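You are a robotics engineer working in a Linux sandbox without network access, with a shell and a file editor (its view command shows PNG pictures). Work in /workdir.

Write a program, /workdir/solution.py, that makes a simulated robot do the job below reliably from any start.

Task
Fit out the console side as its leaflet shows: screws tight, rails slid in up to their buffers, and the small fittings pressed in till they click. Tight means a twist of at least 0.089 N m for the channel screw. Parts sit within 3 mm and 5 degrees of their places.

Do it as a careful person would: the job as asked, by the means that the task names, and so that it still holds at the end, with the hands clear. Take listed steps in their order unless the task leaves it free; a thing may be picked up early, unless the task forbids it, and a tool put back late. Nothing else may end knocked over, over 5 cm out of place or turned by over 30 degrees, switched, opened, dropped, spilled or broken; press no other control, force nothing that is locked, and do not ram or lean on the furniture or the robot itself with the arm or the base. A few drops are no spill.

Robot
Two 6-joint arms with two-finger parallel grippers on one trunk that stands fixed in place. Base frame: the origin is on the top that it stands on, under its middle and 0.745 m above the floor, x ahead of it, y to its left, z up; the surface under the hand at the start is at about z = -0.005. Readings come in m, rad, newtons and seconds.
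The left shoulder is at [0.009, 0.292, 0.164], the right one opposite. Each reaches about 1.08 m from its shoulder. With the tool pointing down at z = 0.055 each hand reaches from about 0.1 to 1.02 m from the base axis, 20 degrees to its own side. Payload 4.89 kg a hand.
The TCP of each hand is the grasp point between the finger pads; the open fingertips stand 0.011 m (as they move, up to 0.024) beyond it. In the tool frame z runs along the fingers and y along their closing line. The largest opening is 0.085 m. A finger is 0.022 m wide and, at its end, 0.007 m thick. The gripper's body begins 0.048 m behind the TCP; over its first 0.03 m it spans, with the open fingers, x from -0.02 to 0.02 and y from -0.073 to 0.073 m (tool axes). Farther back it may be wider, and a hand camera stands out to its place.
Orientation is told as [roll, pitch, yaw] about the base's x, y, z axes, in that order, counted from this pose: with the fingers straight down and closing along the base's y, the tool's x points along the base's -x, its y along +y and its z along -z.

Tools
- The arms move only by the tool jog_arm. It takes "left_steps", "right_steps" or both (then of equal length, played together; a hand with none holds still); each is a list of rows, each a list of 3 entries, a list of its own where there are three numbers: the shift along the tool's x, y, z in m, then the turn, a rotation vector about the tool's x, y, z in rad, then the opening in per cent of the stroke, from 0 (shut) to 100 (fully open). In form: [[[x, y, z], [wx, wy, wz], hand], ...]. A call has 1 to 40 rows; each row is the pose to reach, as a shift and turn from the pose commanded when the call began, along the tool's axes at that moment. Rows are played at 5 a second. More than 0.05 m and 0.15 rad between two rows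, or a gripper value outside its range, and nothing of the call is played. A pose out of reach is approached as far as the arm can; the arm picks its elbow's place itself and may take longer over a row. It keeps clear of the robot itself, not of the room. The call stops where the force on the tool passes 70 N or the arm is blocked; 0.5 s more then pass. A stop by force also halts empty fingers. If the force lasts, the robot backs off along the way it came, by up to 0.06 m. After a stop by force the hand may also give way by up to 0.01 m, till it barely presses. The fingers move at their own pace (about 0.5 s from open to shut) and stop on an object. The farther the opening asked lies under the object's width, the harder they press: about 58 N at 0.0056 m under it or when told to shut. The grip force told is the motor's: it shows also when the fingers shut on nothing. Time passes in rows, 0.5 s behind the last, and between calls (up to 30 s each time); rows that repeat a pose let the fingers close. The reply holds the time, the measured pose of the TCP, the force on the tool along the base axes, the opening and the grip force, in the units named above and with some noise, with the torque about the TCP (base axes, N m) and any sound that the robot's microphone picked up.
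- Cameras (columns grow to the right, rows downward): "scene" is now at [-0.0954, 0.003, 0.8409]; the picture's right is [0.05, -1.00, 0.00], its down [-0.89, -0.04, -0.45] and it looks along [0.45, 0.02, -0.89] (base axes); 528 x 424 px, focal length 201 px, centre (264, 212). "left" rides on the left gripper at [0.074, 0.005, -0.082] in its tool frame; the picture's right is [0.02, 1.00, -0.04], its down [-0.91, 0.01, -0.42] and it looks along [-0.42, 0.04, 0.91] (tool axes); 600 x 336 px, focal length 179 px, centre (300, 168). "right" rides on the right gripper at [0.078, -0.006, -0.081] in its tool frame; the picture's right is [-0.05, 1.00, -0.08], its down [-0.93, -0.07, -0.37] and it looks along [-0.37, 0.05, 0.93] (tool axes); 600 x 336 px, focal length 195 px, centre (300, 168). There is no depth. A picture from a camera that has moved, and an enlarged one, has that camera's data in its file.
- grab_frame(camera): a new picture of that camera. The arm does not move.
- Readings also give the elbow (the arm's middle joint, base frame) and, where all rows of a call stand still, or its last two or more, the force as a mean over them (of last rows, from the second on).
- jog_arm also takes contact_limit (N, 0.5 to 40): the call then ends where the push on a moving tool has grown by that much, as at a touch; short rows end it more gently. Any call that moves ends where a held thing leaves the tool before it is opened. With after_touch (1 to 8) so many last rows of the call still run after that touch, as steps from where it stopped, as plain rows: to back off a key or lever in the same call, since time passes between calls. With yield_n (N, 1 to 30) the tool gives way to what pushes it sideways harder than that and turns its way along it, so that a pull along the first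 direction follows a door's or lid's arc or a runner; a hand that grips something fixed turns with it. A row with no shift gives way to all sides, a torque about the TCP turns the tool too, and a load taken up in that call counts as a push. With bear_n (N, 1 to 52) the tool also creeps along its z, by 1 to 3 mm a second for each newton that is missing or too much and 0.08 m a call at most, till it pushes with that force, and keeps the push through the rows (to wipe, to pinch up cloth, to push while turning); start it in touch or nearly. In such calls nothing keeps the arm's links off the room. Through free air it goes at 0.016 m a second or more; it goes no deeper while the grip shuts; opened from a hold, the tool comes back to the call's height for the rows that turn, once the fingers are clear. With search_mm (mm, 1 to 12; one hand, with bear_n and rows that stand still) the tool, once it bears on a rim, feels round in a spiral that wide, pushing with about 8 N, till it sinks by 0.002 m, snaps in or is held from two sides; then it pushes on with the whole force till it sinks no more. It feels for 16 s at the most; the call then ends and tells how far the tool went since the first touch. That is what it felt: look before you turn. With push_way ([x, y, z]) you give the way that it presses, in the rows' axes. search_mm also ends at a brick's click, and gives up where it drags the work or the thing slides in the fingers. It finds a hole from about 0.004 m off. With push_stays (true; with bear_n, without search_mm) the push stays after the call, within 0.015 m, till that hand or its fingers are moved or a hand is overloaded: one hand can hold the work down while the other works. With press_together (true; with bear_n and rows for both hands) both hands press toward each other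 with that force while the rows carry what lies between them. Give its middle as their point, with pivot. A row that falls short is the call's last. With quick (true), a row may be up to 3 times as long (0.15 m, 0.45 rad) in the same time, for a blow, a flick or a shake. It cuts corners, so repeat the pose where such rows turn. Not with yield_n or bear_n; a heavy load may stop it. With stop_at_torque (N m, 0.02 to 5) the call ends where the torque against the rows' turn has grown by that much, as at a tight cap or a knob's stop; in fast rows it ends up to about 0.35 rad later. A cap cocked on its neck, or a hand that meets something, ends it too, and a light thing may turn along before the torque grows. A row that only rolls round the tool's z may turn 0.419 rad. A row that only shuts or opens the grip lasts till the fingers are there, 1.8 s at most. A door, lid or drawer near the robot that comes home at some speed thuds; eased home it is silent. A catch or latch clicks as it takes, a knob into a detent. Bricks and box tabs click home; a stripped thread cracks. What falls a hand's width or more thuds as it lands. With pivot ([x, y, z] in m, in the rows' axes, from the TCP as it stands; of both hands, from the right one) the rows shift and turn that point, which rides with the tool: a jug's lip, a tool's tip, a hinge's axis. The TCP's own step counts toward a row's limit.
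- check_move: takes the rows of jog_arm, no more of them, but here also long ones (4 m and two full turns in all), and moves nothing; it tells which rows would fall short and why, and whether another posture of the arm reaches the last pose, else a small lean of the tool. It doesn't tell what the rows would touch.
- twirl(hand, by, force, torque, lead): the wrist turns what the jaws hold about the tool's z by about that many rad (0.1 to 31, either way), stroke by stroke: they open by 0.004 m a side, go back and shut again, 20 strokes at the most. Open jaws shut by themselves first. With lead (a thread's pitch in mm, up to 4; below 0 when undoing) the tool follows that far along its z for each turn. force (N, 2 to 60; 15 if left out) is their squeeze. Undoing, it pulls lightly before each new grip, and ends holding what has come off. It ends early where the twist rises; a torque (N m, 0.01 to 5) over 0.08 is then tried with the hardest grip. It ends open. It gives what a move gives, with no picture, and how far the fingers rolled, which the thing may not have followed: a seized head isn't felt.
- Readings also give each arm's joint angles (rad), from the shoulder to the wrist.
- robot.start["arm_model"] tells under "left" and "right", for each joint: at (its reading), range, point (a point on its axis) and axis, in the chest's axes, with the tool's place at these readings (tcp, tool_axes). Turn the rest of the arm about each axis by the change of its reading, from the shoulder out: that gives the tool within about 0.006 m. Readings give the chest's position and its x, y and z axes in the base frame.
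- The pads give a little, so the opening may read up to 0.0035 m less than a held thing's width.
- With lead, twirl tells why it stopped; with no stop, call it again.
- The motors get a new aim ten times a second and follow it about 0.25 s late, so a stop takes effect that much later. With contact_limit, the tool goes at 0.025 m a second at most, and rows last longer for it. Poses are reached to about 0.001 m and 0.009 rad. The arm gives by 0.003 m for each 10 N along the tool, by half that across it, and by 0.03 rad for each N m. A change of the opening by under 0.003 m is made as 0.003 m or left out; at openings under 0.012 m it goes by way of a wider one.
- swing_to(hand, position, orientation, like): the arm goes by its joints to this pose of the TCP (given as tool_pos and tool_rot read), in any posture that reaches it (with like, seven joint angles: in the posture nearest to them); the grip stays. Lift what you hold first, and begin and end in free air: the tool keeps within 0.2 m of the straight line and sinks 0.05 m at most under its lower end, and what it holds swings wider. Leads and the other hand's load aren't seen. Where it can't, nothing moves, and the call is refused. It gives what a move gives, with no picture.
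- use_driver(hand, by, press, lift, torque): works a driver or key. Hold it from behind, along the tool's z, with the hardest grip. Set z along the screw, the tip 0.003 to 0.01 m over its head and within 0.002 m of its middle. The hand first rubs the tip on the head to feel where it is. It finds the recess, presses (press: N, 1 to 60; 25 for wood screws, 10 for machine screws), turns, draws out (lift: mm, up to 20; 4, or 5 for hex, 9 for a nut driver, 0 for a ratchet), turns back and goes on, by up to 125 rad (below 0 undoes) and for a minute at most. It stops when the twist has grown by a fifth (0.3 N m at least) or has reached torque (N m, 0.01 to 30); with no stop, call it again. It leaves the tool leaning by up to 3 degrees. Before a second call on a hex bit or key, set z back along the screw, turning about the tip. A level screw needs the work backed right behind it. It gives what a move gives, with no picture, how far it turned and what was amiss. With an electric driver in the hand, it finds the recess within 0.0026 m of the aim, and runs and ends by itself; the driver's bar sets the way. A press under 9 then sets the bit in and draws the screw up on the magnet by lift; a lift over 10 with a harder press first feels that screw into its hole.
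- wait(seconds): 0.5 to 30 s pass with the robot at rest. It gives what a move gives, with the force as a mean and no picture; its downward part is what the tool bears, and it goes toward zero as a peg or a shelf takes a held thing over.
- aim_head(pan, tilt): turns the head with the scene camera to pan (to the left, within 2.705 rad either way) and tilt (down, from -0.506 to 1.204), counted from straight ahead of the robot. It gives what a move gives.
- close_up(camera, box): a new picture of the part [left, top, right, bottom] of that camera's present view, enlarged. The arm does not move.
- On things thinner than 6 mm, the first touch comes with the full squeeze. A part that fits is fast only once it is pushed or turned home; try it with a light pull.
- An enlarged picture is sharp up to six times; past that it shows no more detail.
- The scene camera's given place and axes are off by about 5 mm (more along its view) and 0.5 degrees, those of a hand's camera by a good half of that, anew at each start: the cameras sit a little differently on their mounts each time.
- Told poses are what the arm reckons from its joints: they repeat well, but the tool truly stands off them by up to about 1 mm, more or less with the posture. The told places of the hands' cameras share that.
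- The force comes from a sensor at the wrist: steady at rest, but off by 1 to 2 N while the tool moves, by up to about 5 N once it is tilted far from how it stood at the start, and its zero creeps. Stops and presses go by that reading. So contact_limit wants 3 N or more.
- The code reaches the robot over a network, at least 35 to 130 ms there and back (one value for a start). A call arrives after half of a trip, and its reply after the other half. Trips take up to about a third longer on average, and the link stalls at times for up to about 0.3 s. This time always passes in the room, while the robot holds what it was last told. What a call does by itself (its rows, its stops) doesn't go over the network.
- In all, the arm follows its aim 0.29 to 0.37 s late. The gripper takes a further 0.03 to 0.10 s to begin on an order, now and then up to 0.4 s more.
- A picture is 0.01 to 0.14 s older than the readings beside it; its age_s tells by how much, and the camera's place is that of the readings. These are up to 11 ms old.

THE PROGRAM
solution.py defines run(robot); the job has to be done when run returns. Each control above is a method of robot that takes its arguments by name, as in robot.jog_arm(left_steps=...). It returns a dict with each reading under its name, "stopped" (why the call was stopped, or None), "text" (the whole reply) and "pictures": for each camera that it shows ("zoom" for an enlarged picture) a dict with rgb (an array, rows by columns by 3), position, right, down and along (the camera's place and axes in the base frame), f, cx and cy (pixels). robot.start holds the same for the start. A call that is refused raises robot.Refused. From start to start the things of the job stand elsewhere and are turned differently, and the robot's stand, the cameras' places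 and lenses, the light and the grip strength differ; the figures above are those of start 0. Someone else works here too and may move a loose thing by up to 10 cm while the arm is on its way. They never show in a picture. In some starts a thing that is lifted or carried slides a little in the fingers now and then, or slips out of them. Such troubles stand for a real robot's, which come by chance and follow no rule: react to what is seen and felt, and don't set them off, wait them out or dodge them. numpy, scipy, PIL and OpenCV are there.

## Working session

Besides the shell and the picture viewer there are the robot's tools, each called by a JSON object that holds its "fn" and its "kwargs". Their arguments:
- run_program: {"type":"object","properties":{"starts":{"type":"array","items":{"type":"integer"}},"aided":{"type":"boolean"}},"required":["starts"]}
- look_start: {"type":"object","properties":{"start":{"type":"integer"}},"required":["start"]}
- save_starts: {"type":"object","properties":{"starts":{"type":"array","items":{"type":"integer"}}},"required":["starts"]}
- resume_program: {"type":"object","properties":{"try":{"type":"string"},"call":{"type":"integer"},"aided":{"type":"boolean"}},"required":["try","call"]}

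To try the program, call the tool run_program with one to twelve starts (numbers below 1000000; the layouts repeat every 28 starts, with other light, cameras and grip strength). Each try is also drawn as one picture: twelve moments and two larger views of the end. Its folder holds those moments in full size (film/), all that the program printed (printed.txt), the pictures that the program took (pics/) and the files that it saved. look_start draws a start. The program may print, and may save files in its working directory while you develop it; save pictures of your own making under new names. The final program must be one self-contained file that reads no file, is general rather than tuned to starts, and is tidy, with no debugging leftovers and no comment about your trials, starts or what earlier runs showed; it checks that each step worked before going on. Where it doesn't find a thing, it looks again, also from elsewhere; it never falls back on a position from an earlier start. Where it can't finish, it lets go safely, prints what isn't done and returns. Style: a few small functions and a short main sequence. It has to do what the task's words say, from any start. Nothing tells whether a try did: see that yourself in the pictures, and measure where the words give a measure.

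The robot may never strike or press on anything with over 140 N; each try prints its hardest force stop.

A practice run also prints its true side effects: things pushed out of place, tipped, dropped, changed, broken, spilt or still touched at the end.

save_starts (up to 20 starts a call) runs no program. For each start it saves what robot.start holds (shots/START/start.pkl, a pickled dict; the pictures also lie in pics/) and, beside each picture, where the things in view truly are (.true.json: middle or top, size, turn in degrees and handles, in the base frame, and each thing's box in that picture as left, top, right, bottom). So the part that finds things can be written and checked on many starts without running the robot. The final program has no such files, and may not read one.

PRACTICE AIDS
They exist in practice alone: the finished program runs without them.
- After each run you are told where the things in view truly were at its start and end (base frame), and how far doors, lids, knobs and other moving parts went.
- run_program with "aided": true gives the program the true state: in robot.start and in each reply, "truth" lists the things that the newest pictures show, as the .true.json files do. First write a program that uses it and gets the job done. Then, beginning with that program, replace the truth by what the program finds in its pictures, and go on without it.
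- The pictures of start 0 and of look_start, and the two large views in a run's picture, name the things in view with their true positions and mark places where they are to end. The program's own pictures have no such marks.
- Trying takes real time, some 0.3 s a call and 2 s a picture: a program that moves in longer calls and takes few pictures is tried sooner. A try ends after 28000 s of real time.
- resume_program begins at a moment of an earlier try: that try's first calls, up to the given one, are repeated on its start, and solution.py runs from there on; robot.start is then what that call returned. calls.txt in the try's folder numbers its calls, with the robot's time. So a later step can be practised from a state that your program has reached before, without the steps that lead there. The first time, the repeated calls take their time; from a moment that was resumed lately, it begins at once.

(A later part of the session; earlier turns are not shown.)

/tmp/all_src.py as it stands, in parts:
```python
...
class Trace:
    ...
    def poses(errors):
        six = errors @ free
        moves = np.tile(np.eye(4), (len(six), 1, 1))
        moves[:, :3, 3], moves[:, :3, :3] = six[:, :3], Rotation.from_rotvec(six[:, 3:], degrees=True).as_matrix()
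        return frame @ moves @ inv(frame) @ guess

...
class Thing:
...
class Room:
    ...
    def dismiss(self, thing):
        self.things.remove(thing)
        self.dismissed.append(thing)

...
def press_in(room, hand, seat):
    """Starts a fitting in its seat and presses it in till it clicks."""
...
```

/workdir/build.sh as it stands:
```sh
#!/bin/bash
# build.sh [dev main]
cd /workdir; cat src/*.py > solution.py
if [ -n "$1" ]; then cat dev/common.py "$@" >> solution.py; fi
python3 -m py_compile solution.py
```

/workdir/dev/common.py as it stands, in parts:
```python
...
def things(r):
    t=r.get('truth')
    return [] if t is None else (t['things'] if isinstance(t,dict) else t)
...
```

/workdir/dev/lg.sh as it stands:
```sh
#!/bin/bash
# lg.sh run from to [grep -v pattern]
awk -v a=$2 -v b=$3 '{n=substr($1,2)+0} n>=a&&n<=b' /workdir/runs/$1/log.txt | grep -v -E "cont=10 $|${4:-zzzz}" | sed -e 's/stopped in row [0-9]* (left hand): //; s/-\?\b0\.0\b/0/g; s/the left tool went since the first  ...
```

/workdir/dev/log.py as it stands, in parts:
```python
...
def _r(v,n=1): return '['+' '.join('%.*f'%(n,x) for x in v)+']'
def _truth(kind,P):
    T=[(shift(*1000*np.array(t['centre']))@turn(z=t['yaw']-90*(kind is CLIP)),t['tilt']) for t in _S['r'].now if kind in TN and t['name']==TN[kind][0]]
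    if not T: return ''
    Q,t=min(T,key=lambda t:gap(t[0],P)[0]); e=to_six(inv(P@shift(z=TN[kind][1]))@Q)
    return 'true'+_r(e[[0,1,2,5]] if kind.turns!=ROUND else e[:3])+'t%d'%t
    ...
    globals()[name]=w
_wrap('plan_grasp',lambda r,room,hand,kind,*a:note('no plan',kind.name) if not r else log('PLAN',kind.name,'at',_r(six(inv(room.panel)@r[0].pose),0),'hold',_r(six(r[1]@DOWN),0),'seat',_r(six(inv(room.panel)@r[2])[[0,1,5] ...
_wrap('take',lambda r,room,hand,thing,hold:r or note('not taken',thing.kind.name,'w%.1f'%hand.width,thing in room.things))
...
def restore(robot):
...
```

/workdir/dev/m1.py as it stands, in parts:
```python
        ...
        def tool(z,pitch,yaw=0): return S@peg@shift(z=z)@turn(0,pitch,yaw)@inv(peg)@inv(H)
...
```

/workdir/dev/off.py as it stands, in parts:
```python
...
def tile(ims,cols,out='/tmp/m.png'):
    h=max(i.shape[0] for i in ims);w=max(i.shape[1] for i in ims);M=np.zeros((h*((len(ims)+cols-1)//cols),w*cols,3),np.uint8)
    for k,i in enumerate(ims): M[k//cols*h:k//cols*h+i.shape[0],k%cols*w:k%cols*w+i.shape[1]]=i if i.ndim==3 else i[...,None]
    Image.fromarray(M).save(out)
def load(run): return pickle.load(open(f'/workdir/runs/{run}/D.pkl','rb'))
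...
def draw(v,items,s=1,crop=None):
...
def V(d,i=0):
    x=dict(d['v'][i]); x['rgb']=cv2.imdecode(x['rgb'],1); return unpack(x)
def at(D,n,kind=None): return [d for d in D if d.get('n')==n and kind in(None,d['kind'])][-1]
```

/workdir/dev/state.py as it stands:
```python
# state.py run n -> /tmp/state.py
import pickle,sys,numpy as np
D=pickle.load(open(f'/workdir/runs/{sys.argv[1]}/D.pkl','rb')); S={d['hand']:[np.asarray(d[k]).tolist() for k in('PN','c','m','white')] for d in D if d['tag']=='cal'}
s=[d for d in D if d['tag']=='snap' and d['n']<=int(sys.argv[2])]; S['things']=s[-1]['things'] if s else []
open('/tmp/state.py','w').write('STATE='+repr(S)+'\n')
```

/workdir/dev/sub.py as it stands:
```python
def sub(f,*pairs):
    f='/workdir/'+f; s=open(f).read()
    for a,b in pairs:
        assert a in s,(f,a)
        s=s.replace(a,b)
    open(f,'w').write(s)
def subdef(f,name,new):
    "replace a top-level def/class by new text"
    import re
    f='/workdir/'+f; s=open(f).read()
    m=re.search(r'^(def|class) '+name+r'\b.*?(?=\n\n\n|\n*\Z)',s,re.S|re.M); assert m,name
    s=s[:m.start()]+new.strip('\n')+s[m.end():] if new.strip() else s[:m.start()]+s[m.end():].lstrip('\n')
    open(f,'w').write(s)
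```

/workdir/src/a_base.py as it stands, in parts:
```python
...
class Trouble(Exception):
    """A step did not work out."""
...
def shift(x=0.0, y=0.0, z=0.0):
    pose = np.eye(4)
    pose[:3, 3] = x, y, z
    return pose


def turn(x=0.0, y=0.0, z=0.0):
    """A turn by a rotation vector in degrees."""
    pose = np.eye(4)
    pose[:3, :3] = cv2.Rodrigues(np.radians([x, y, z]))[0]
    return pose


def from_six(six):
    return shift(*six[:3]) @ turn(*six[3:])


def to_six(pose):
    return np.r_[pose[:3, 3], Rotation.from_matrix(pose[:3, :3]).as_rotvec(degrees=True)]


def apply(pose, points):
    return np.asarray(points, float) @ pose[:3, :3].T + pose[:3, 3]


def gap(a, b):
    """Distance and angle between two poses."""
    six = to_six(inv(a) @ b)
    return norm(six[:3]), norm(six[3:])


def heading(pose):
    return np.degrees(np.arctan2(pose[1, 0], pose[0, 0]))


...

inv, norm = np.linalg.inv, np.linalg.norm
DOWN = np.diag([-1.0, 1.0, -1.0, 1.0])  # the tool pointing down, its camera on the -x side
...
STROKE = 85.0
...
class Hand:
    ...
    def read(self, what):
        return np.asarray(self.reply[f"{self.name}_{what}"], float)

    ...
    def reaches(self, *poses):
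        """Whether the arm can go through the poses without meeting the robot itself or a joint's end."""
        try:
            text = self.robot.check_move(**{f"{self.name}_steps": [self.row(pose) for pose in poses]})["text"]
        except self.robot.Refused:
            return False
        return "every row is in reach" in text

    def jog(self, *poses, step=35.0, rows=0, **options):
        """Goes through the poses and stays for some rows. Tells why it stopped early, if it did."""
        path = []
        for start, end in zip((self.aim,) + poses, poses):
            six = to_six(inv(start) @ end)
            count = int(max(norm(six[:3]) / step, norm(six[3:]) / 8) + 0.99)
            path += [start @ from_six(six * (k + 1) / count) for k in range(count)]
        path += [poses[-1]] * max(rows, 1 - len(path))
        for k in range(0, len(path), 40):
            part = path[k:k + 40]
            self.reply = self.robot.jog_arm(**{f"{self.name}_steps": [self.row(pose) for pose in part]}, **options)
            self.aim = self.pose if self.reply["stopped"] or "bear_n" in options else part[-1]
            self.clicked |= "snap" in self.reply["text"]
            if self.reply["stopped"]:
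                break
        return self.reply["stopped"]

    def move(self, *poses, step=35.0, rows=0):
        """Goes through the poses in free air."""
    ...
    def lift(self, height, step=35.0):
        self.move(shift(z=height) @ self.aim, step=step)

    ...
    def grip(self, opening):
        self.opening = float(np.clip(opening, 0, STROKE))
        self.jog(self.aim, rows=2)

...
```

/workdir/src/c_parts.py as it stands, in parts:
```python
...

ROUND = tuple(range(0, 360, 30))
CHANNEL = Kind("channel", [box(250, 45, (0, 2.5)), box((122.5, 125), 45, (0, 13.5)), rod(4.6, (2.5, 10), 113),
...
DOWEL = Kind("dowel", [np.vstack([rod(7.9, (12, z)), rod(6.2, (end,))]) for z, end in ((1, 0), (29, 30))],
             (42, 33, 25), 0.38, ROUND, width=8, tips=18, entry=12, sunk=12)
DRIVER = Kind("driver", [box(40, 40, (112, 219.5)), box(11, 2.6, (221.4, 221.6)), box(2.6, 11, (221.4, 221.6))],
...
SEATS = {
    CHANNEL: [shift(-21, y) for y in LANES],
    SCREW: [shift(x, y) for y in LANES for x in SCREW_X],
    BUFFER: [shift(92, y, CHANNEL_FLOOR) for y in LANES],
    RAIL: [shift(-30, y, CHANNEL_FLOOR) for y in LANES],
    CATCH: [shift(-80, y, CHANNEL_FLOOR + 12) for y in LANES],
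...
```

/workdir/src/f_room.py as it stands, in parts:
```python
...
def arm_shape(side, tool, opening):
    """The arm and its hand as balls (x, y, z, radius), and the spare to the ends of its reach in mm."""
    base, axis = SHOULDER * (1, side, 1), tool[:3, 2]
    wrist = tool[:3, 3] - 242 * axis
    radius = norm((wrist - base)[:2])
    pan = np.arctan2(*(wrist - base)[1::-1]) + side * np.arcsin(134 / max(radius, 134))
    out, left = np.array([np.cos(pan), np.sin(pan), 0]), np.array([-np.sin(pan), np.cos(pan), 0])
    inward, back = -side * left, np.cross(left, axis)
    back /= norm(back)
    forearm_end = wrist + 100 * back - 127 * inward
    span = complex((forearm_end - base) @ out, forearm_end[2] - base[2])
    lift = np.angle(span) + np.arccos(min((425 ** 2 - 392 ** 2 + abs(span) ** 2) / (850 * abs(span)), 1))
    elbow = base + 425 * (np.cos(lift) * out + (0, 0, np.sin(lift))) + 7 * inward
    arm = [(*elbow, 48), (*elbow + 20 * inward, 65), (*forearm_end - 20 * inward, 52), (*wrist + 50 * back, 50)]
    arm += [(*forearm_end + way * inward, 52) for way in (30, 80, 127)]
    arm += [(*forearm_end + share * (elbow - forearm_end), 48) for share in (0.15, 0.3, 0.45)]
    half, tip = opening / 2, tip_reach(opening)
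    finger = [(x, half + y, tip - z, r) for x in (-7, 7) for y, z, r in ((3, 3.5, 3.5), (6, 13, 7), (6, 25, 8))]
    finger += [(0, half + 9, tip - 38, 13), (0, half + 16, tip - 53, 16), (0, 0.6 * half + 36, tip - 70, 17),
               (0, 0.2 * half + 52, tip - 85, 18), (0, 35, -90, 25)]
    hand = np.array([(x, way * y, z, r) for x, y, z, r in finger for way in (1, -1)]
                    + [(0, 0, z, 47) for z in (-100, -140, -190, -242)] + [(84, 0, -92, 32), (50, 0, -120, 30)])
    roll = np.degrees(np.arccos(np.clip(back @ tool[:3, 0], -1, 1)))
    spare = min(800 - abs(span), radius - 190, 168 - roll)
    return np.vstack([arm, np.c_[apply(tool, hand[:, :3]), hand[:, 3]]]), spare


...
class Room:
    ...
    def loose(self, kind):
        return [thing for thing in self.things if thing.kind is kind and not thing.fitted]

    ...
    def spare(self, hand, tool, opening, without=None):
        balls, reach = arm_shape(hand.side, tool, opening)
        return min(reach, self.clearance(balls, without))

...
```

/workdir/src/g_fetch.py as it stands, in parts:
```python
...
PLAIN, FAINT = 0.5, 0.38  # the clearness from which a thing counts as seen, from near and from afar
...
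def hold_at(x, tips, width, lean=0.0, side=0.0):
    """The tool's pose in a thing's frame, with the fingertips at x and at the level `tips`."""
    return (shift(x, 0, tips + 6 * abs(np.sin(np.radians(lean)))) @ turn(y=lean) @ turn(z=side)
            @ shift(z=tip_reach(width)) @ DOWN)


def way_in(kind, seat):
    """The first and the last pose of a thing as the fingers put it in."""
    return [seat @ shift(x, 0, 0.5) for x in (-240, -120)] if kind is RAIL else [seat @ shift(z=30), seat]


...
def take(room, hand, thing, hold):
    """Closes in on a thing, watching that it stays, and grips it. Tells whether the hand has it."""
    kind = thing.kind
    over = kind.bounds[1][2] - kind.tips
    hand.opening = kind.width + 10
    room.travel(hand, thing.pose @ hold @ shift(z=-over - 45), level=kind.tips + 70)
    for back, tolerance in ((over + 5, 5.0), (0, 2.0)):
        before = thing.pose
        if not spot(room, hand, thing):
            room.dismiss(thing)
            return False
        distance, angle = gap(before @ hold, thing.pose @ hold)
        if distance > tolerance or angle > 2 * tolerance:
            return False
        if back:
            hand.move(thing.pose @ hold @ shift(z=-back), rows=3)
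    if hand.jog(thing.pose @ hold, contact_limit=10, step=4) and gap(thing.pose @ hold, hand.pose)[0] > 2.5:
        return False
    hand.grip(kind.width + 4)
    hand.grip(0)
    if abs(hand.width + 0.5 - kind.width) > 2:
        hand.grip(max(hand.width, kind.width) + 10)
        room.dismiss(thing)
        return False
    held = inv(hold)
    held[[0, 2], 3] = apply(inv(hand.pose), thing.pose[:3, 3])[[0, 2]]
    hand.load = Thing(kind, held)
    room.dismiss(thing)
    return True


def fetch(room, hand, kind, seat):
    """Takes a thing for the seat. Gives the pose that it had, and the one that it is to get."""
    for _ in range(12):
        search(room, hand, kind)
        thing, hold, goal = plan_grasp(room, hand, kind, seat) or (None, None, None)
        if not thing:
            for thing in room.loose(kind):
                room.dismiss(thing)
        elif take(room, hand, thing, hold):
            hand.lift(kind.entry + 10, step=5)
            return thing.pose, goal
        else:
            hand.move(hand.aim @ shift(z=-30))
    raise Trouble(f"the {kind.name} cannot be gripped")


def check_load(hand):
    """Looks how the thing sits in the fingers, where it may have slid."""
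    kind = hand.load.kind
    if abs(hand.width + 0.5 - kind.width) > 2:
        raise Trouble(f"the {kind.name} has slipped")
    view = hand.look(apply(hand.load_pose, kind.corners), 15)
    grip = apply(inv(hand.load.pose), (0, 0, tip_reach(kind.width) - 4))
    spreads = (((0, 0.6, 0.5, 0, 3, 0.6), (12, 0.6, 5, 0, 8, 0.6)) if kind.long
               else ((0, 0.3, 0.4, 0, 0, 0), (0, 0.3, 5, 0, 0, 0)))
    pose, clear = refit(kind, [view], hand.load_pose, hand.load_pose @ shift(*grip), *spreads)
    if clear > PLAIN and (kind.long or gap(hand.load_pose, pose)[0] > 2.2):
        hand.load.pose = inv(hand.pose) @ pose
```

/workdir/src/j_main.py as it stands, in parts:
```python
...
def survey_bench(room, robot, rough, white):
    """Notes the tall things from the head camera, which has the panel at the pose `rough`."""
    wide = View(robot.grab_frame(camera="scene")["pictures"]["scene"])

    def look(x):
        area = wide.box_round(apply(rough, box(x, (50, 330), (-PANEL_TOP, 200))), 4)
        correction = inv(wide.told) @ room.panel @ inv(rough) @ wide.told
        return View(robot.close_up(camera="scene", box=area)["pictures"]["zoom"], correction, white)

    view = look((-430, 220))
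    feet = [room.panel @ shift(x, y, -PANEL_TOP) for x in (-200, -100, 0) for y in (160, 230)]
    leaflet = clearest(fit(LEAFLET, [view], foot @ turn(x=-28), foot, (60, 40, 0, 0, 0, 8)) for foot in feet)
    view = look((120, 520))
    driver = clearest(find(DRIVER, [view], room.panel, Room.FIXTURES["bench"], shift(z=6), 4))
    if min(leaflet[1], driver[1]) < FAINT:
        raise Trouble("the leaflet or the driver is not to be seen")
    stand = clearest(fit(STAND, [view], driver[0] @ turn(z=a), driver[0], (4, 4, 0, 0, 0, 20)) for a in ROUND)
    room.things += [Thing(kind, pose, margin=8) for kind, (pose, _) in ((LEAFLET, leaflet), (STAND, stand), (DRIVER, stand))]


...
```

```bash
cd /workdir && cat > /tmp/e.py <<'EOF'
exec(open('/workdir/dev/sub.py').read())
sub('src/a_base.py',('''        path = []
        for start, end in zip((self.aim,) + poses, poses):
            six = to_six(inv(start) @ end)
            count = int(max(norm(six[:3]) / step, norm(six[3:]) / 8) + 0.99)
            path += [start @ from_six(six * (k + 1) / count) for k in range(count)]
        path += [poses[-1]]''','''        path = in_steps((self.aim,) + poses, step)
        path += [poses[-1]]'''),
('''inv, norm = np.linalg''','''def in_steps(poses, step):
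    """The way from the first pose through the others, in steps of at most that length and 8 degrees."""
    path = []
    for start, end in zip(poses, poses[1:]):
        six = to_six(inv(start) @ end)
        count = int(max(norm(six[:3]) / step, norm(six[3:]) / 8) + 0.99)
        path += [start @ from_six(six * (k + 1) / count) for k in range(count)]
    return path


inv, norm = np.linalg'''))
sub('src/c_parts.py',('ROUND = tuple(range(0, 360, 30))','ROUND = tuple(range(0, 360, 15))'),
('ROUND, width=8, tips=18, entry=12','ROUND, width=8, tips=18, spots=(0, 4, -4), entry=12'))
sub('src/j_main.py',('20)) for a in ROUND)','20)) for a in ROUND[::2])'))
sub('src/f_room.py',('''    spare = min(800 - abs(span), radius - 190, 168 - roll)
    return np.vstack([arm, np.c_[apply(tool, hand[:, :3]), hand[:, 3]]]), spare
''','''    balls = np.vstack([arm, np.c_[apply(tool, hand[:, :3]), hand[:, 3]]])
    other_foot = np.interp(balls[:, 2], (60, 100, 240, 300), (92, 65, 65, -100))  # its radius at each ball's height
    off_foot = norm(balls[:, :2] - base[:2] * (1, -1), axis=1) - balls[:, 3] - other_foot
    return balls, min(800 - abs(span), radius - 190, 168 - roll, off_foot.min())
'''))
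subdef('src/g_fetch.py','plan_grasp','''
def grasps(room, hand, kind):
    """The ways to grip the loose things of a kind, the handiest first. Wide open fingers pass round the robot's foot."""
    options = []
    for rank, thing in enumerate(sorted(room.loose(kind), key=lambda thing: gap(thing.pose, hand.aim)[0])):
        for spin, (choice, x), rise, lean, side in itertools.product(
                kind.turns, enumerate(kind.spots), (0, 3), kind.leans, (0,) if 180 in kind.turns else (0, 180)):
            yaw = heading(thing.pose @ turn(z=spin + side + 40 + 40 * hand.side))
            cost = abs(lean) + (6 if kind.long else 15) * choice + 8 * rise + abs(yaw) / 12 + 3 * rank
            options.append((cost, thing, spin, (x, kind.tips + rise, kind.width, lean, side)))
    for opening in (kind.width + 10, STROKE):
        for _, thing, spin, how in sorted(options, key=lambda option: option[0]):
            yield thing, thing.pose @ turn(z=spin), hold_at(*how), opening


def plan_grasp(room, hand, kind, seat):
    """Chooses a loose thing, the tool's pose in its frame and the way round that it goes in, and opens the fingers."""
    for thing, pose, hold, opening in grasps(room, hand, kind):
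        taking = [pose @ hold @ shift(z=-70), pose @ hold]
        taking.append(taking[0] if opening == STROKE else shift(z=70) @ taking[1])
        if any(room.spare(hand, tool, opening, thing) < 0 for tool in taking):
            continue
        seats = [seat @ turn(z=a) for a in kind.turns]
        spares = [min(3, *(room.spare(hand, p @ hold, kind.width + 6, thing) for p in way_in(kind, s))) for s in seats]
        turns = [gap(s, pose)[1] + 0.1 * abs(heading(s @ turn(z=70 * hand.side))) for s in seats]
        best = np.argmin([np.inf if spare < 0 else angle - 40 * spare for spare, angle in zip(spares, turns)])
        if spares[best] < 0:
            continue
        putting = [p @ hold for p in way_in(kind, seats[best])]
        over = shift(*room.panel[:3, 3] + (0, 0, kind.tips + 130))
        hub_out, hub_in = (over @ shift(*-tool[:3, 3]) @ tool for tool in (taking[0], putting[0]))
        if abs(hand.width - opening) > 3:
            hand.grip(opening)
        if hand.reaches(shift(z=70) @ hand.aim, hub_out, *taking, hub_out, hub_in, *putting):
            thing.pose, hand.opening = pose, opening
            return thing, hold, seats[best]
    return None
''')
sub('src/g_fetch.py',('''    hand.opening = kind.width + 10
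''',''),
('''def fetch(room''','''def draw_out(hand):
    """Lifts the load out of its holder: straight up, or else giving way toward the wrist as little as may be."""
    entry, back = hand.load.kind.entry, -hand.aim[:2, 2] / max(norm(hand.aim[:2, 2]), 0.1)
    for give in (0, 3, 4, 5, 6, 8, 10):
        way = [shift(*share * give * back, z) @ hand.aim for share, z in ((0.7, 0.4 * entry), (1, entry), (4, entry + 10))]
        if hand.reaches(*in_steps([hand.aim] + way, 5)):
            return hand.move(*way, step=5)
    raise Trouble(f"the {hand.load.kind.name} cannot be lifted")


def fetch(room'''),
('hand.lift(kind.entry + 10, step=5)','draw_out(hand)'))
EOF
python3 /tmp/e.py && python3 dev/state.py 034_start5 645 && cat > dev/t4.py <<'EOF'
def trial(robot):
    room,L,R=restore(robot)
    print([(_r(t.pose[:3,3])) for t in room.loose(DOWEL)])
    home,goal=fetch(room,L,DOWEL,L.panel@SEATS[DOWEL][5])
    print(robot.n,_r(six(inv(home)@L.load_pose)))
    L.look(apply(L.load_pose,DOWEL.corners),30); print(_truth(DOWEL,L.load_pose))
    press_in(room,L,goal)
EOF
./build.sh dev/log.py /tmp/state.py dev/t4.py
```

```text
(no output)
```

{"fn": "resume_program", "kwargs": {"try": "034_start5", "call": 645, "aided": true}}

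```text
start 5: the program ran to its end; ended at 1278 s after 132 calls; force stops 0; side effects: sp dowel5 is still touched; picture: runs/039_start5/film.png
truly, at the start (base frame, m): runner channel middle [0.234, 0.343, 0.009], turned -95.0 degrees; runner rail middle [0.427, 0.362, 0.018], turned -87.0 degrees; runner channel middle [0.344, 0.316, 0.009], turned -95.0 degrees; runner rail middle [0.492, 0.3, 0.018], turned -96.0 degrees; runner buffer middle [0.266, -0.221, 0.023], turned -87.0 degrees; release catch middle [0.304, -0.266, 0.017], turned -98.0 degrees; panel clip middle [0.252, -0.32, 0.017], turned -8.0 degrees; runner buffer middle [0.257, -0.273, 0.023], turned -88.0 degrees; release catch middle [0.291, -0.356, 0.017], turned -98.0 degrees; panel clip middle [0.243, -0.384, 0.017], turned -8.0 degrees; cross screwdriver middle [0.448, -0.322, 0.097], turned -109.0 degrees; electric cross screwdriver middle [0.42, -0.401, 0.155], turned -109.0 degrees; console side leaflet middle [0.608, 0.065, 0.129], turned -94.0 degrees; way bar (green end pushed in: it drives in; red: o middle [0.415, -0.4, 0.105], slid to 0.005 (shut -0.005, open 0.005); console side middle [0.323, 0.004, 0.029], turned -98.0 degrees; tool block middle [0.435, -0.361, 0.031], turned -109.0 degrees
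truly, at the end (base frame, m): runner channel middle [0.37, 0.019, 0.042], turned -98.0 degrees; runner rail middle [0.371, 0.029, 0.054], turned -98.0 degrees; runner channel middle [0.281, 0.031, 0.042], turned -98.0 degrees; runner rail middle [0.282, 0.042, 0.054], turned -98.0 degrees; runner buffer middle [0.265, -0.08, 0.051], turned -98.0 degrees; release catch middle [0.289, 0.092, 0.058], turned -98.0 degrees; panel clip middle [0.259, -0.119, 0.043], turned 81.0 degrees; runner buffer middle [0.354, -0.093, 0.051], turned -98.0 degrees; release catch middle [0.378, 0.078, 0.058], turned -98.0 degrees; panel clip middle [0.348, -0.132, 0.043], turned 82.0 degrees; fluted dowel middle [0.444, 0.098, 0.041], turned -83.0 degrees; fluted dowel middle [0.428, -0.011, 0.041], turned -82.0 degrees; fluted dowel middle [0.412, -0.12, 0.041], turned -83.0 degrees; fluted dowel middle [0.232, 0.128, 0.041], turned -98.0 degrees; fluted dowel middle [0.216, 0.019, 0.041], turned -83.0 degrees; fluted dowel middle [0.15, -0.39, 0.015], turned -99.0 degrees
truly, parts that move: way bar (green end pushed in: it drives in; red: o slides from -5 (shut) to 5 (open) mm: 5 at the start, 5 to 5 on the way, 5 at the end; electric cross screwdriver shaft turns from 0 (shut) to 360 (open) degrees: 0.1 at the start, -7497.3 to 0.1 on the way, -7497.3 at the end
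[]
#29 not taken dowel w18.0 False
#41 not taken dowel w18.0 False
#52 not taken dowel w18.0 False
#63 not taken dowel w18.0 False
#86 not taken dowel w18.0 False
#132 STOP stopped in row 2 (left hand): the arm was blocked (hand on the robot's body); the commanded pose is now the measured one
#132 TROUBLE the left arm was stopped in row 2 (left hand): the arm was blocked (hand on the robot's body); the c
#132 ^^^^^^^^^^^^^^^^^^^^^^^^^^^^^^^^^^^^^^
  File "solution.py", line 948, in fetch
    draw_out(hand)
    ~~~~~~~~^^^^^^
  File "solution.py", line 935, in draw_out
    return hand.move(*way, step=5)
           ~~~~~~~~~^^^^^^^^^^^^^^
  File "solution.py", line 193, in move
    raise Trouble(f"the {self.name} arm was {self.reply['stopped']}")
<run_path>.Trouble: the left arm was stopped in row 2 (left hand): the arm was blocked (hand on the robot's body); the commanded pose is now the measured one

calls 132 cpu 88 real 1357
```

```bash
cd /workdir; W=220 dev/lg.sh 039_start5 0 200; ls runs/039_start5/film runs/039_start5/pics | tail -30; tail -12 runs/039_start5/calls.txt | cut -c1-200
```

```text
#10 find dowel 0.45[417 -118] 0.35[390 -135] 0.33[215 -113] 0.31[269 -24]
#10 find dowel 0.49[417 -117] 0.47[220 -24] 0.41[269 -24] 0.40[215 -113] 0.33[391 -135] 0.33[296 -113]
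#19 PLAN dowel at [417 -117 -38 0 0 -60] hold [-17 0 39 0 -45 0] seat [110 -107 15]
#22 spot dowel 1.33 [-0.2 -1.4 0 0 0 0] true[-2.9 0.5 -0.4]t0
#25 spot dowel 1.20 [1.0 0 0 0 0 0] true[-3.9 0.6 -0.4]t0
#26 jog l [406.3 -100.9 4.9] F [-1 -0 0] w85.3 cont=10 left hand out of reach, approached as far as the arm can: row 5 (row 5: the arm would meet the robot's body; short by 0.005 m and 0 rad)
#29 !! not taken dowel w18.0 False
#37 find dowel 0.36[315 40] 0.31[436 -93] 0.30[219 -24]
#37 find dowel 0.44[219 -24] 0.35[315 40] 0.33[296 -114] 0.30[270 -24] 0.30[254 -113]
#38 PLAN dowel at [219 -24 -38 0 0 15] hold [0 0 42 0 0 0] seat [110 -107 15]
#41 spot dowel 0.28 [-6.1 1.5 0 0 0 0] true[-66.2 152.9 25.6]t1
#41 !! not taken dowel w18.0 False
#48 find dowel 0.48[417 -117] 0.33[215 -113] 0.30[319 40]
#48 find dowel 0.48[417 -117] 0.40[219 -24] 0.40[215 -113] 0.38[269 -24] 0.38[296 -114] 0.38[321 40] 0.36[255 -113] 0.32[335 -113]
#49 PLAN dowel at [215 -113 -38 0 0 15] hold [0 0 42 0 0 0] seat [110 -107 15]
#52 spot dowel 0.17 [-2.4 -1.5 0 0 0 0] true[-204.5 62.5 25.6]t2
#52 !! not taken dowel w18.0 False
#59 find dowel 0.36[194 19] 0.33[193 2] 0.31[269 -24] 0.31[360 16] 0.30[193 -7] 0.30[387 -136]
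#59 find dowel 0.39[255 -113] 0.38[269 -25] 0.34[220 -24] 0.33[194 19] 0.32[381 -136] 0.32[296 -114] 0.31[193 2] 0.31[216 -113]
#60 PLAN dowel at [255 -113 -38 0 0 15] hold [0 0 42 0 0 0] seat [110 -107 15]
#63 spot dowel 0.15 [-0.9 -1.9 0 0 0 0] true[-244.2 73.8 25.6]t2
#63 !! not taken dowel w18.0 False
#70 find dowel 0.40[417 -117] 0.32[296 -113] 0.31[269 -24]
#70 find dowel 0.40[417 -117] 0.39[220 -24] 0.37[296 -113] 0.36[269 -24] 0.35[216 -113] 0.34[256 -113] 0.32[327 40]
#76 find dowel 0.66[417 -114] 0.34[255 -141] 0.32[207 -139] 0.30[206 -18]
#76 find dowel 0.54[417 -114] 0.50[417 -114] 0.37[350 19] 0.31[402 40] 0.31[433 27]
#82 find dowel 0.61[415 -114] 0.58[421 -115] 0.47[352 27] 0.36[197 -137] 0.34[193 -49] 0.30[232 32]
#82 find dowel 0.64[415 -114] 0.58[421 -115] 0.51[352 27] 0.34[193 -17] 0.32[193 -38] 0.31[193 -49] 0.30[232 32]
#83 PLAN dowel at [352 27 -38 0 0 15] hold [0 0 42 0 0 0] seat [110 -107 15]
#86 spot dowel 0.20 [7.2 -9.9 0 0 0 0] true[-221.0 149.2 25.6]t1
#86 !! not taken dowel w18.0 False
#93 find dowel 0.31[295 -113] 0.31[312 40]
#93 find dowel 0.37[270 -24] 0.35[296 -114] 0.32[255 -113] 0.32[220 -24] 0.31[312 40]
#99 find dowel 0.59[416 -114] 0.34[366 -115] 0.32[198 -126] 0.31[252 40]
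#99 find dowel 0.50[417 -114] 0.46[416 -114] 0.38[366 18] 0.34[377 -115] 0.33[349 18] 0.32[198 -127] 0.31[252 40] 0.30[402 40]
#120 PLAN dowel at [416 -114 -38 0 0 -60] hold [-17 0 39 0 -45 0] seat [110 -107 15]
#123 spot dowel 1.25 [2.1 -2.0 0 0 0 0] true[-2.8 -0.4 -0.4]t0
#125 spot dowel 1.07 [1.7 -0.6 0 0 0 0] true[-4.5 0.2 -0.4]t0
#126 jog l [406.0 -101.2 3.2] F [-1 0 1] w85.3 cont=10 left hand out of reach, approached as far as the arm can: row 5 (row 5: the arm would meet the robot's body; short by 0.005 m and 0 rad)
#132 jog l [415.6 -118.5 -37.8] F [-0 1 0] w8.1 the arm was blocked (hand on the robot's body)
#132 !! STOP the arm was blocked (hand on the robot's body)
#132 !! TROUBLE the left arm was the arm was blocked (hand on the robot's body); the c
#132 !! ^^^^^^^^^^^^^^^^^^^^^^^^^^^^^^^^^^^^^^
 File "solution.py", line 948, in fetch
 draw_out(hand)
 ~~~~~~~~^^^^^^
 File "solution.py", line 935, in draw_out
 return hand.move(*way, step=5)
 ~~~~~~~~~^^^^^^^^^^^^^^
 File "solution.py", line 193, in move
 raise Trouble(f"the {self.name} arm was {self.reply['stopped']}")
<run_path>.Trouble: the left arm was the arm was blocked (hand on the robot's body)

757_zoom.json
757_zoom.png
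761_zoom.json
761_zoom.png
765_zoom.json
765_zoom.png
768_zoom.json
768_zoom.png
771_zoom.json
771_zoom.png
775_zoom.json
775_zoom.png
778_zoom.json
778_zoom.png
781_zoom.json
781_zoom.png
785_zoom.json
785_zoom.png
789_zoom.json
789_zoom.png
792_zoom.json
792_zoom.png
795_zoom.json
795_zoom.png
798_zoom.json
798_zoom.png
823_zoom.json
823_zoom.png
825_zoom.json
825_zoom.png
766 1263.8 s check_move
767 1269.7 s jog_arm
768 1269.8 s close_up
769 1271.7 s jog_arm
770 1271.8 s close_up
771 1273.7 s jog_arm
772 1275.6 s jog_arm
773 1276.9 s jog_arm
774 1277.0 s check_move
775 1277.1 s check_move
776 1277.2 s check_move
777 1278.1 s jog_arm
```

View /workdir/runs/039_start5/film.png

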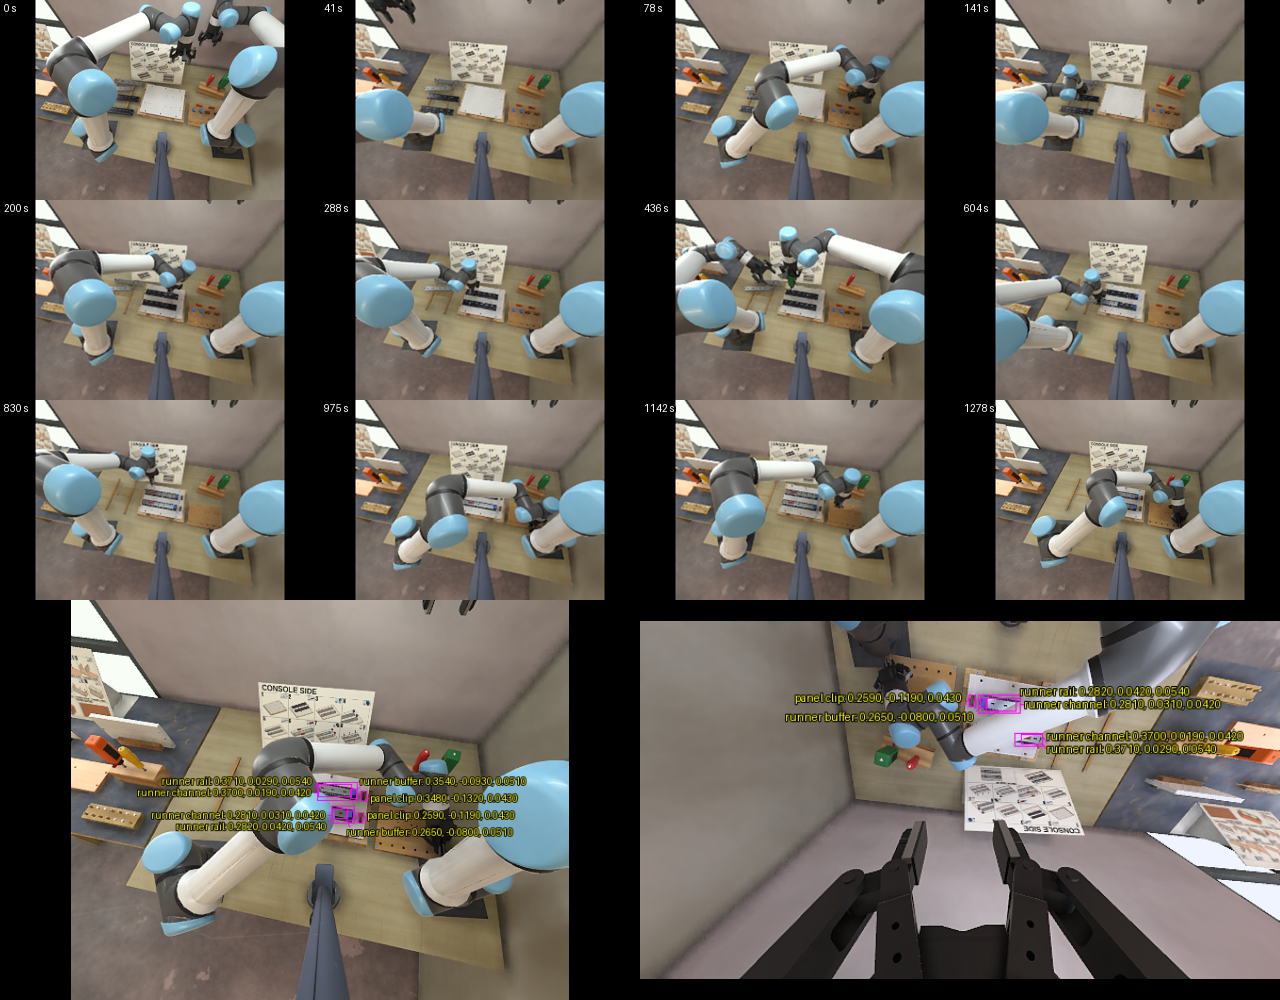

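```bash
cd /workdir && cat > /tmp/a.py <<'EOF'
exec(open('/workdir/dev/off.py').read())
D=load('039_start5')
ims=[draw(V(at(D,n)),[(DOWEL,at(D,n)['P'])]) for n in (123,125)]
ims.append(np.array(Image.open(sorted(glob.glob('runs/038_start5/pics/*zoom.png'))[-1]).convert('RGB')))
ims.append(V(at(D,76)).rgb.astype(np.uint8))
tile(ims,2)
EOF
python3 /tmp/a.py
```

```text
(no output)
```

View /tmp/m.png

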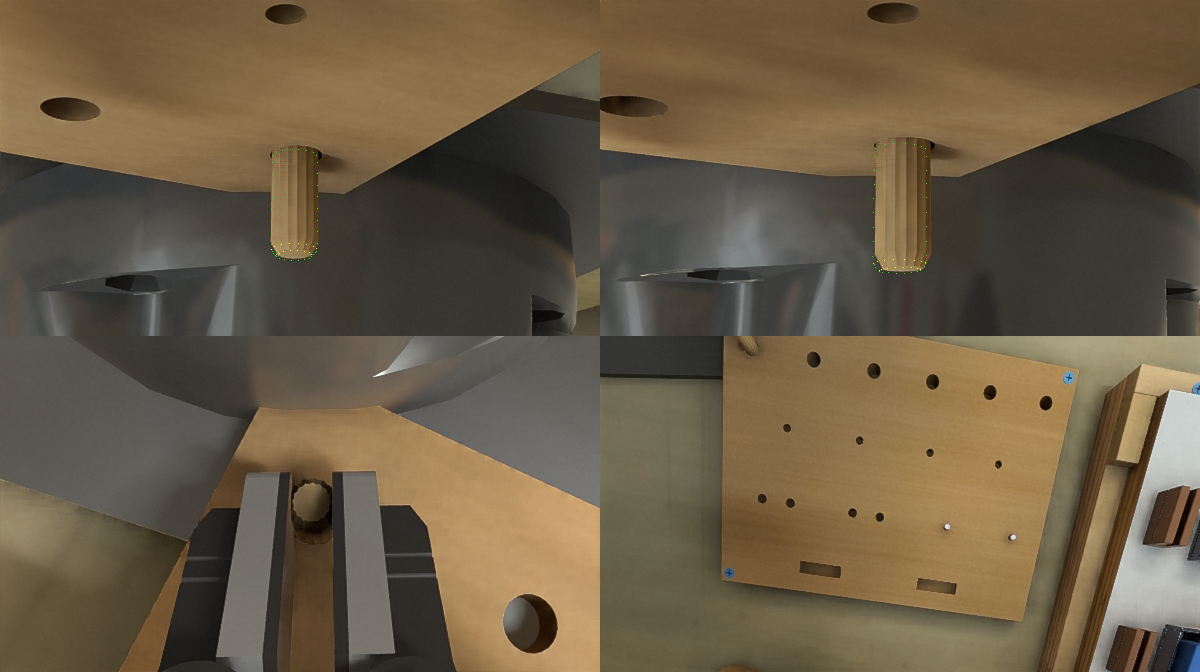

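```bash
cd /workdir && cat > /tmp/e.py <<'EOF'
exec(open('/workdir/dev/sub.py').read())
sub('src/c_parts.py',('ROUND, width=8, tips=18, spots=(0, 4, -4), entry=12','ROUND, width=8, tips=18, entry=12'))
subdef('src/g_fetch.py','grasps','''
def grasps(room, hand, kind):
    """The ways to grip the loose things of a kind, the handiest first.

    The last ones are for a thing close to the robot's foot: with the pads' corners, and from wide open.
    """
    options = []
    for rank, thing in enumerate(sorted(room.loose(kind), key=lambda thing: gap(thing.pose, hand.aim)[0])):
        for spin, (choice, x), rise, lean, side in itertools.product(
                kind.turns, enumerate(kind.spots), (0, 3), kind.leans, (0,) if 180 in kind.turns else (0, 180)):
            yaw = heading(thing.pose @ turn(z=spin + side + 40 + 40 * hand.side))
            camera_low = max(0, (lean if side else -lean) - 20)
            cost = abs(lean) + 3 * camera_low + 6 * choice + 8 * rise + abs(yaw) / 12 + 3 * rank
            options.append((cost, thing, spin, kind.width + 10, (x, kind.tips + rise, kind.width, lean, side)))
            if abs(lean) > 20 and not (rise or camera_low):
                corner = (x + 5 * np.sign(lean), kind.tips - 1, kind.width, lean, side)
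                options += [(cost + 500, thing, spin, kind.width + 10, corner), (cost + 1000, thing, spin, STROKE, corner)]
    for _, thing, spin, opening, how in sorted(options, key=lambda option: option[0]):
        yield thing, thing.pose @ turn(z=spin), hold_at(*how), opening
''')
EOF
python3 /tmp/e.py && cat > dev/t4.py <<'EOF'
def trial(robot):
    room,L,R=restore(robot)
    room.things.append(Thing(DOWEL,room.panel@shift(417,-117,-38)))
    home,goal=fetch(room,L,DOWEL,L.panel@SEATS[DOWEL][5])
    print(robot.n,_r(six(inv(home)@L.load_pose)))
    L.look(apply(L.load_pose,DOWEL.corners),30); print(_truth(DOWEL,L.load_pose))
    press_in(room,L,goal)
EOF
./build.sh dev/log.py /tmp/state.py dev/t4.py
```

```text
(no output)
```

{"fn": "resume_program", "kwargs": {"try": "034_start5", "call": 645, "aided": true}}

```text
start 5: the program ran to its end; ended at 1137 s after 40 calls; force stops 0; side effects: none; picture: runs/040_start5/film.png
truly, at the start (base frame, m): runner channel middle [0.234, 0.343, 0.009], turned -95.0 degrees; runner rail middle [0.427, 0.362, 0.018], turned -87.0 degrees; runner channel middle [0.344, 0.316, 0.009], turned -95.0 degrees; runner rail middle [0.492, 0.3, 0.018], turned -96.0 degrees; runner buffer middle [0.266, -0.221, 0.023], turned -87.0 degrees; release catch middle [0.304, -0.266, 0.017], turned -98.0 degrees; panel clip middle [0.252, -0.32, 0.017], turned -8.0 degrees; runner buffer middle [0.257, -0.273, 0.023], turned -88.0 degrees; release catch middle [0.291, -0.356, 0.017], turned -98.0 degrees; panel clip middle [0.243, -0.384, 0.017], turned -8.0 degrees; cross screwdriver middle [0.448, -0.322, 0.097], turned -109.0 degrees; electric cross screwdriver middle [0.42, -0.401, 0.155], turned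 -109.0 degrees; console side leaflet middle [0.608, 0.065, 0.129], turned -94.0 degrees; way bar (green end pushed in: it drives in; red: o middle [0.415, -0.4, 0.105], slid to 0.005 (shut -0.005, open 0.005); console side middle [0.323, 0.004, 0.029], turned -98.0 degrees; tool block middle [0.435, -0.361, 0.031], turned -109.0 degrees
truly, at the end (base frame, m): runner channel middle [0.37, 0.019, 0.042], turned -98.0 degrees; runner rail middle [0.371, 0.029, 0.054], turned -98.0 degrees; runner channel middle [0.281, 0.031, 0.042], turned -98.0 degrees; runner rail middle [0.282, 0.042, 0.054], turned -98.0 degrees; runner buffer middle [0.265, -0.08, 0.051], turned -98.0 degrees; release catch middle [0.289, 0.092, 0.058], turned -98.0 degrees; panel clip middle [0.259, -0.119, 0.043], turned 81.0 degrees; runner buffer middle [0.354, -0.093, 0.051], turned -98.0 degrees; release catch middle [0.378, 0.078, 0.058], turned -98.0 degrees; panel clip middle [0.348, -0.132, 0.043], turned 82.0 degrees; fluted dowel middle [0.444, 0.098, 0.041], turned -83.0 degrees; fluted dowel middle [0.428, -0.011, 0.041], turned -82.0 degrees; fluted dowel middle [0.412, -0.12, 0.041], turned -83.0 degrees; fluted dowel middle [0.232, 0.128, 0.041], turned -98.0 degrees; fluted dowel middle [0.216, 0.019, 0.041], turned -83.0 degrees; fluted dowel middle [0.2, -0.089, 0.041], turned -99.0 degrees
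truly, parts that move: way bar (green end pushed in: it drives in; red: o slides from -5 (shut) to 5 (open) mm: 5 at the start, 5 to 5 on the way, 5 at the end
18 [12.0 -0.6 22.1 0.2 -0.0 0.2]
true[-0.9 0.1 -0.5]t4
calls 40 cpu 1 real 80
```

```bash
cd /workdir; W=220 dev/lg.sh 040_start5 0 200
```

```text
#7 PLAN dowel at [417 -117 -38 0 0 120] hold [20 0 40 0 38 0] seat [110 -107 120]
#10 spot dowel 1.16 [3.0 1.3 0 0 0 0] true[0.2 -0.8 -0.4]t0
#12 spot dowel 1.02 [-0.1 -0.2 0 0 0 0] true[0.4 -0.5 -0.4]t0
#22 check_load dowel 1.43 [0 0.1 0 0 0 0] true[-0.4 0.4 0.4]t4
#24 jog l [110.1 -106.7 -0.5] F [-1 0 0] w8.1 cont=5 touch
#24 height 11.5
#25 jog l [110.2 -111.4 -4.8] F [-1 -0 0] w8.1 bear=10 sear=3 went: [-0.0039, 0.0019, -0.0051] | it sank and bears again, or is held from two sides
#26 jog l [110.3 -111.3 -4.8] F [-1 -0 11] w8.1 bear=10 
#27 jog l [110.2 -110.2 -7.4] F [2 -2 17] w8.1 bear=20 
#34 jog l [110.7 -106.9 47.8] F [-0 0 -0] w0.0 cont=6 touch
#35 jog l [110.7 -106.9 47.3] F [1 0 11] w0.0 bear=10 
#36 jog l [110.2 -107.1 46.8] F [0 0 20] w0.0 bear=20 
#37 jog l [110.8 -106.7 45.0] F [2 -2 29] w0.0 bear=30 
#38 jog l [110.2 -106.3 40.6] F [4 -1 38] w0.0 bear=40 heard: snap
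```

```bash
cd /workdir && cat > /tmp/e.py <<'EOF'
exec(open('/workdir/dev/sub.py').read())
sub('src/g_fetch.py',('''        hand.grip(max(hand.width, kind.width) + 10)
        room.dismiss(thing)
''','''        hand.grip(max(hand.width + 10, opening))
'''),
('''    kind = thing.kind
    over = kind''','''    kind, opening = thing.kind, hand.opening
    over = kind'''),
('''            for thing in room.loose(kind):
                room.dismiss(thing)
        elif take(room, hand, thing, hold):
            draw_out(hand)
            return thing.pose, goal
        else:
            hand.move(hand.aim @ shift(z=-30))
''','''            room.things = [thing for thing in room.things if thing not in room.loose(kind)]
            break
        if take(room, hand, thing, hold):
            draw_out(hand)
            return thing.pose, goal
        hand.move(hand.aim @ shift(z=-30))
'''),
('if clear > PLAIN and (kind.long or gap(hand.load_pose, pose)[0] > 2.2):','if clear > PLAIN and (kind.long or clear > 0.8 and gap(hand.load_pose, pose)[0] > 2.2):'))
EOF
python3 /tmp/e.py && ./build.sh dev/log.py
```

```text
(no output)
```

{"fn": "run_program", "kwargs": {"starts": [9], "aided": true}}

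```text
start 9: the program ran to its end; ended at 1341 s after 721 calls; force stops 0; side effects: none; picture: runs/041_start9/film.png
truly, at the start (base frame, m): runner channel middle [0.241, 0.362, 0.008], turned -86.0 degrees; runner rail middle [0.397, 0.344, 0.018], turned -91.0 degrees; runner channel middle [0.319, 0.356, 0.008], turned -93.0 degrees; runner rail middle [0.482, 0.33, 0.018], turned -109.0 degrees; runner buffer middle [0.269, -0.195, 0.022], turned -102.0 degrees; release catch middle [0.307, -0.25, 0.017], turned -97.0 degrees; panel clip middle [0.257, -0.304, 0.017], turned -7.0 degrees; runner buffer middle [0.271, -0.237, 0.022], turned -123.0 degrees; release catch middle [0.297, -0.339, 0.017], turned -97.0 degrees; panel clip middle [0.249, -0.369, 0.017], turned -7.0 degrees; channel screw middle [0.22, -0.209, 0.014], turned -97.0 degrees; channel screw middle [0.214, -0.259, 0.014], turned -97.0 degrees; electric cross screwdriver middle [0.501, -0.309, 0.155], turned -69.0 degrees; way bar (green end pushed in: it drives in; red: o middle [0.496, -0.31, 0.104], slid to 0.005 (shut -0.005, open 0.005); cross screwdriver middle [0.472, -0.23, 0.097], turned -69.0 degrees; console side leaflet middle [0.614, 0.11, 0.128], turned -95.0 degrees
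truly, at the end (base frame, m): runner channel middle [0.366, 0.037, 0.041], turned -97.0 degrees; runner rail middle [0.277, 0.057, 0.053], turned -97.0 degrees; runner channel middle [0.277, 0.048, 0.041], turned -97.0 degrees; runner rail middle [0.366, 0.046, 0.053], turned -97.0 degrees; runner buffer middle [0.263, -0.065, 0.051], turned -97.0 degrees; release catch middle [0.283, 0.107, 0.057], turned -96.0 degrees; panel clip middle [0.259, -0.104, 0.043], turned 83.0 degrees; runner buffer middle [0.353, -0.076, 0.051], turned -97.0 degrees; release catch middle [0.372, 0.095, 0.057], turned -96.0 degrees; panel clip middle [0.348, -0.114, 0.043], turned 83.0 degrees; channel screw middle [0.285, 0.117, 0.036], turned -152.0 degrees; fluted dowel middle [0.2, -0.075, 0.04], turned -89.0 degrees; console side middle [0.319, 0.021, 0.029], turned -97.0 degrees; cross screwdriver middle [0.469, -0.229, 0.097], turned -85.0 degrees; electric cross screwdriver middle [0.498, -0.31, 0.155], turned -68.0 degrees; tool block middle [0.486, -0.268, 0.031], turned -70.0 degrees
truly, parts that move: way bar (green end pushed in: it drives in; red: o slides from -5 (shut) to 5 (open) mm: 5 at the start, 5 to 5 on the way, 5 at the end; electric cross screwdriver shaft turns from 0 (shut) to 360 (open) degrees: 0.1 at the start, -15289.1 to 0.1 on the way, -15289.1 at the end
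The console side is fitted out.
calls 721 cpu 83 real 1607
```

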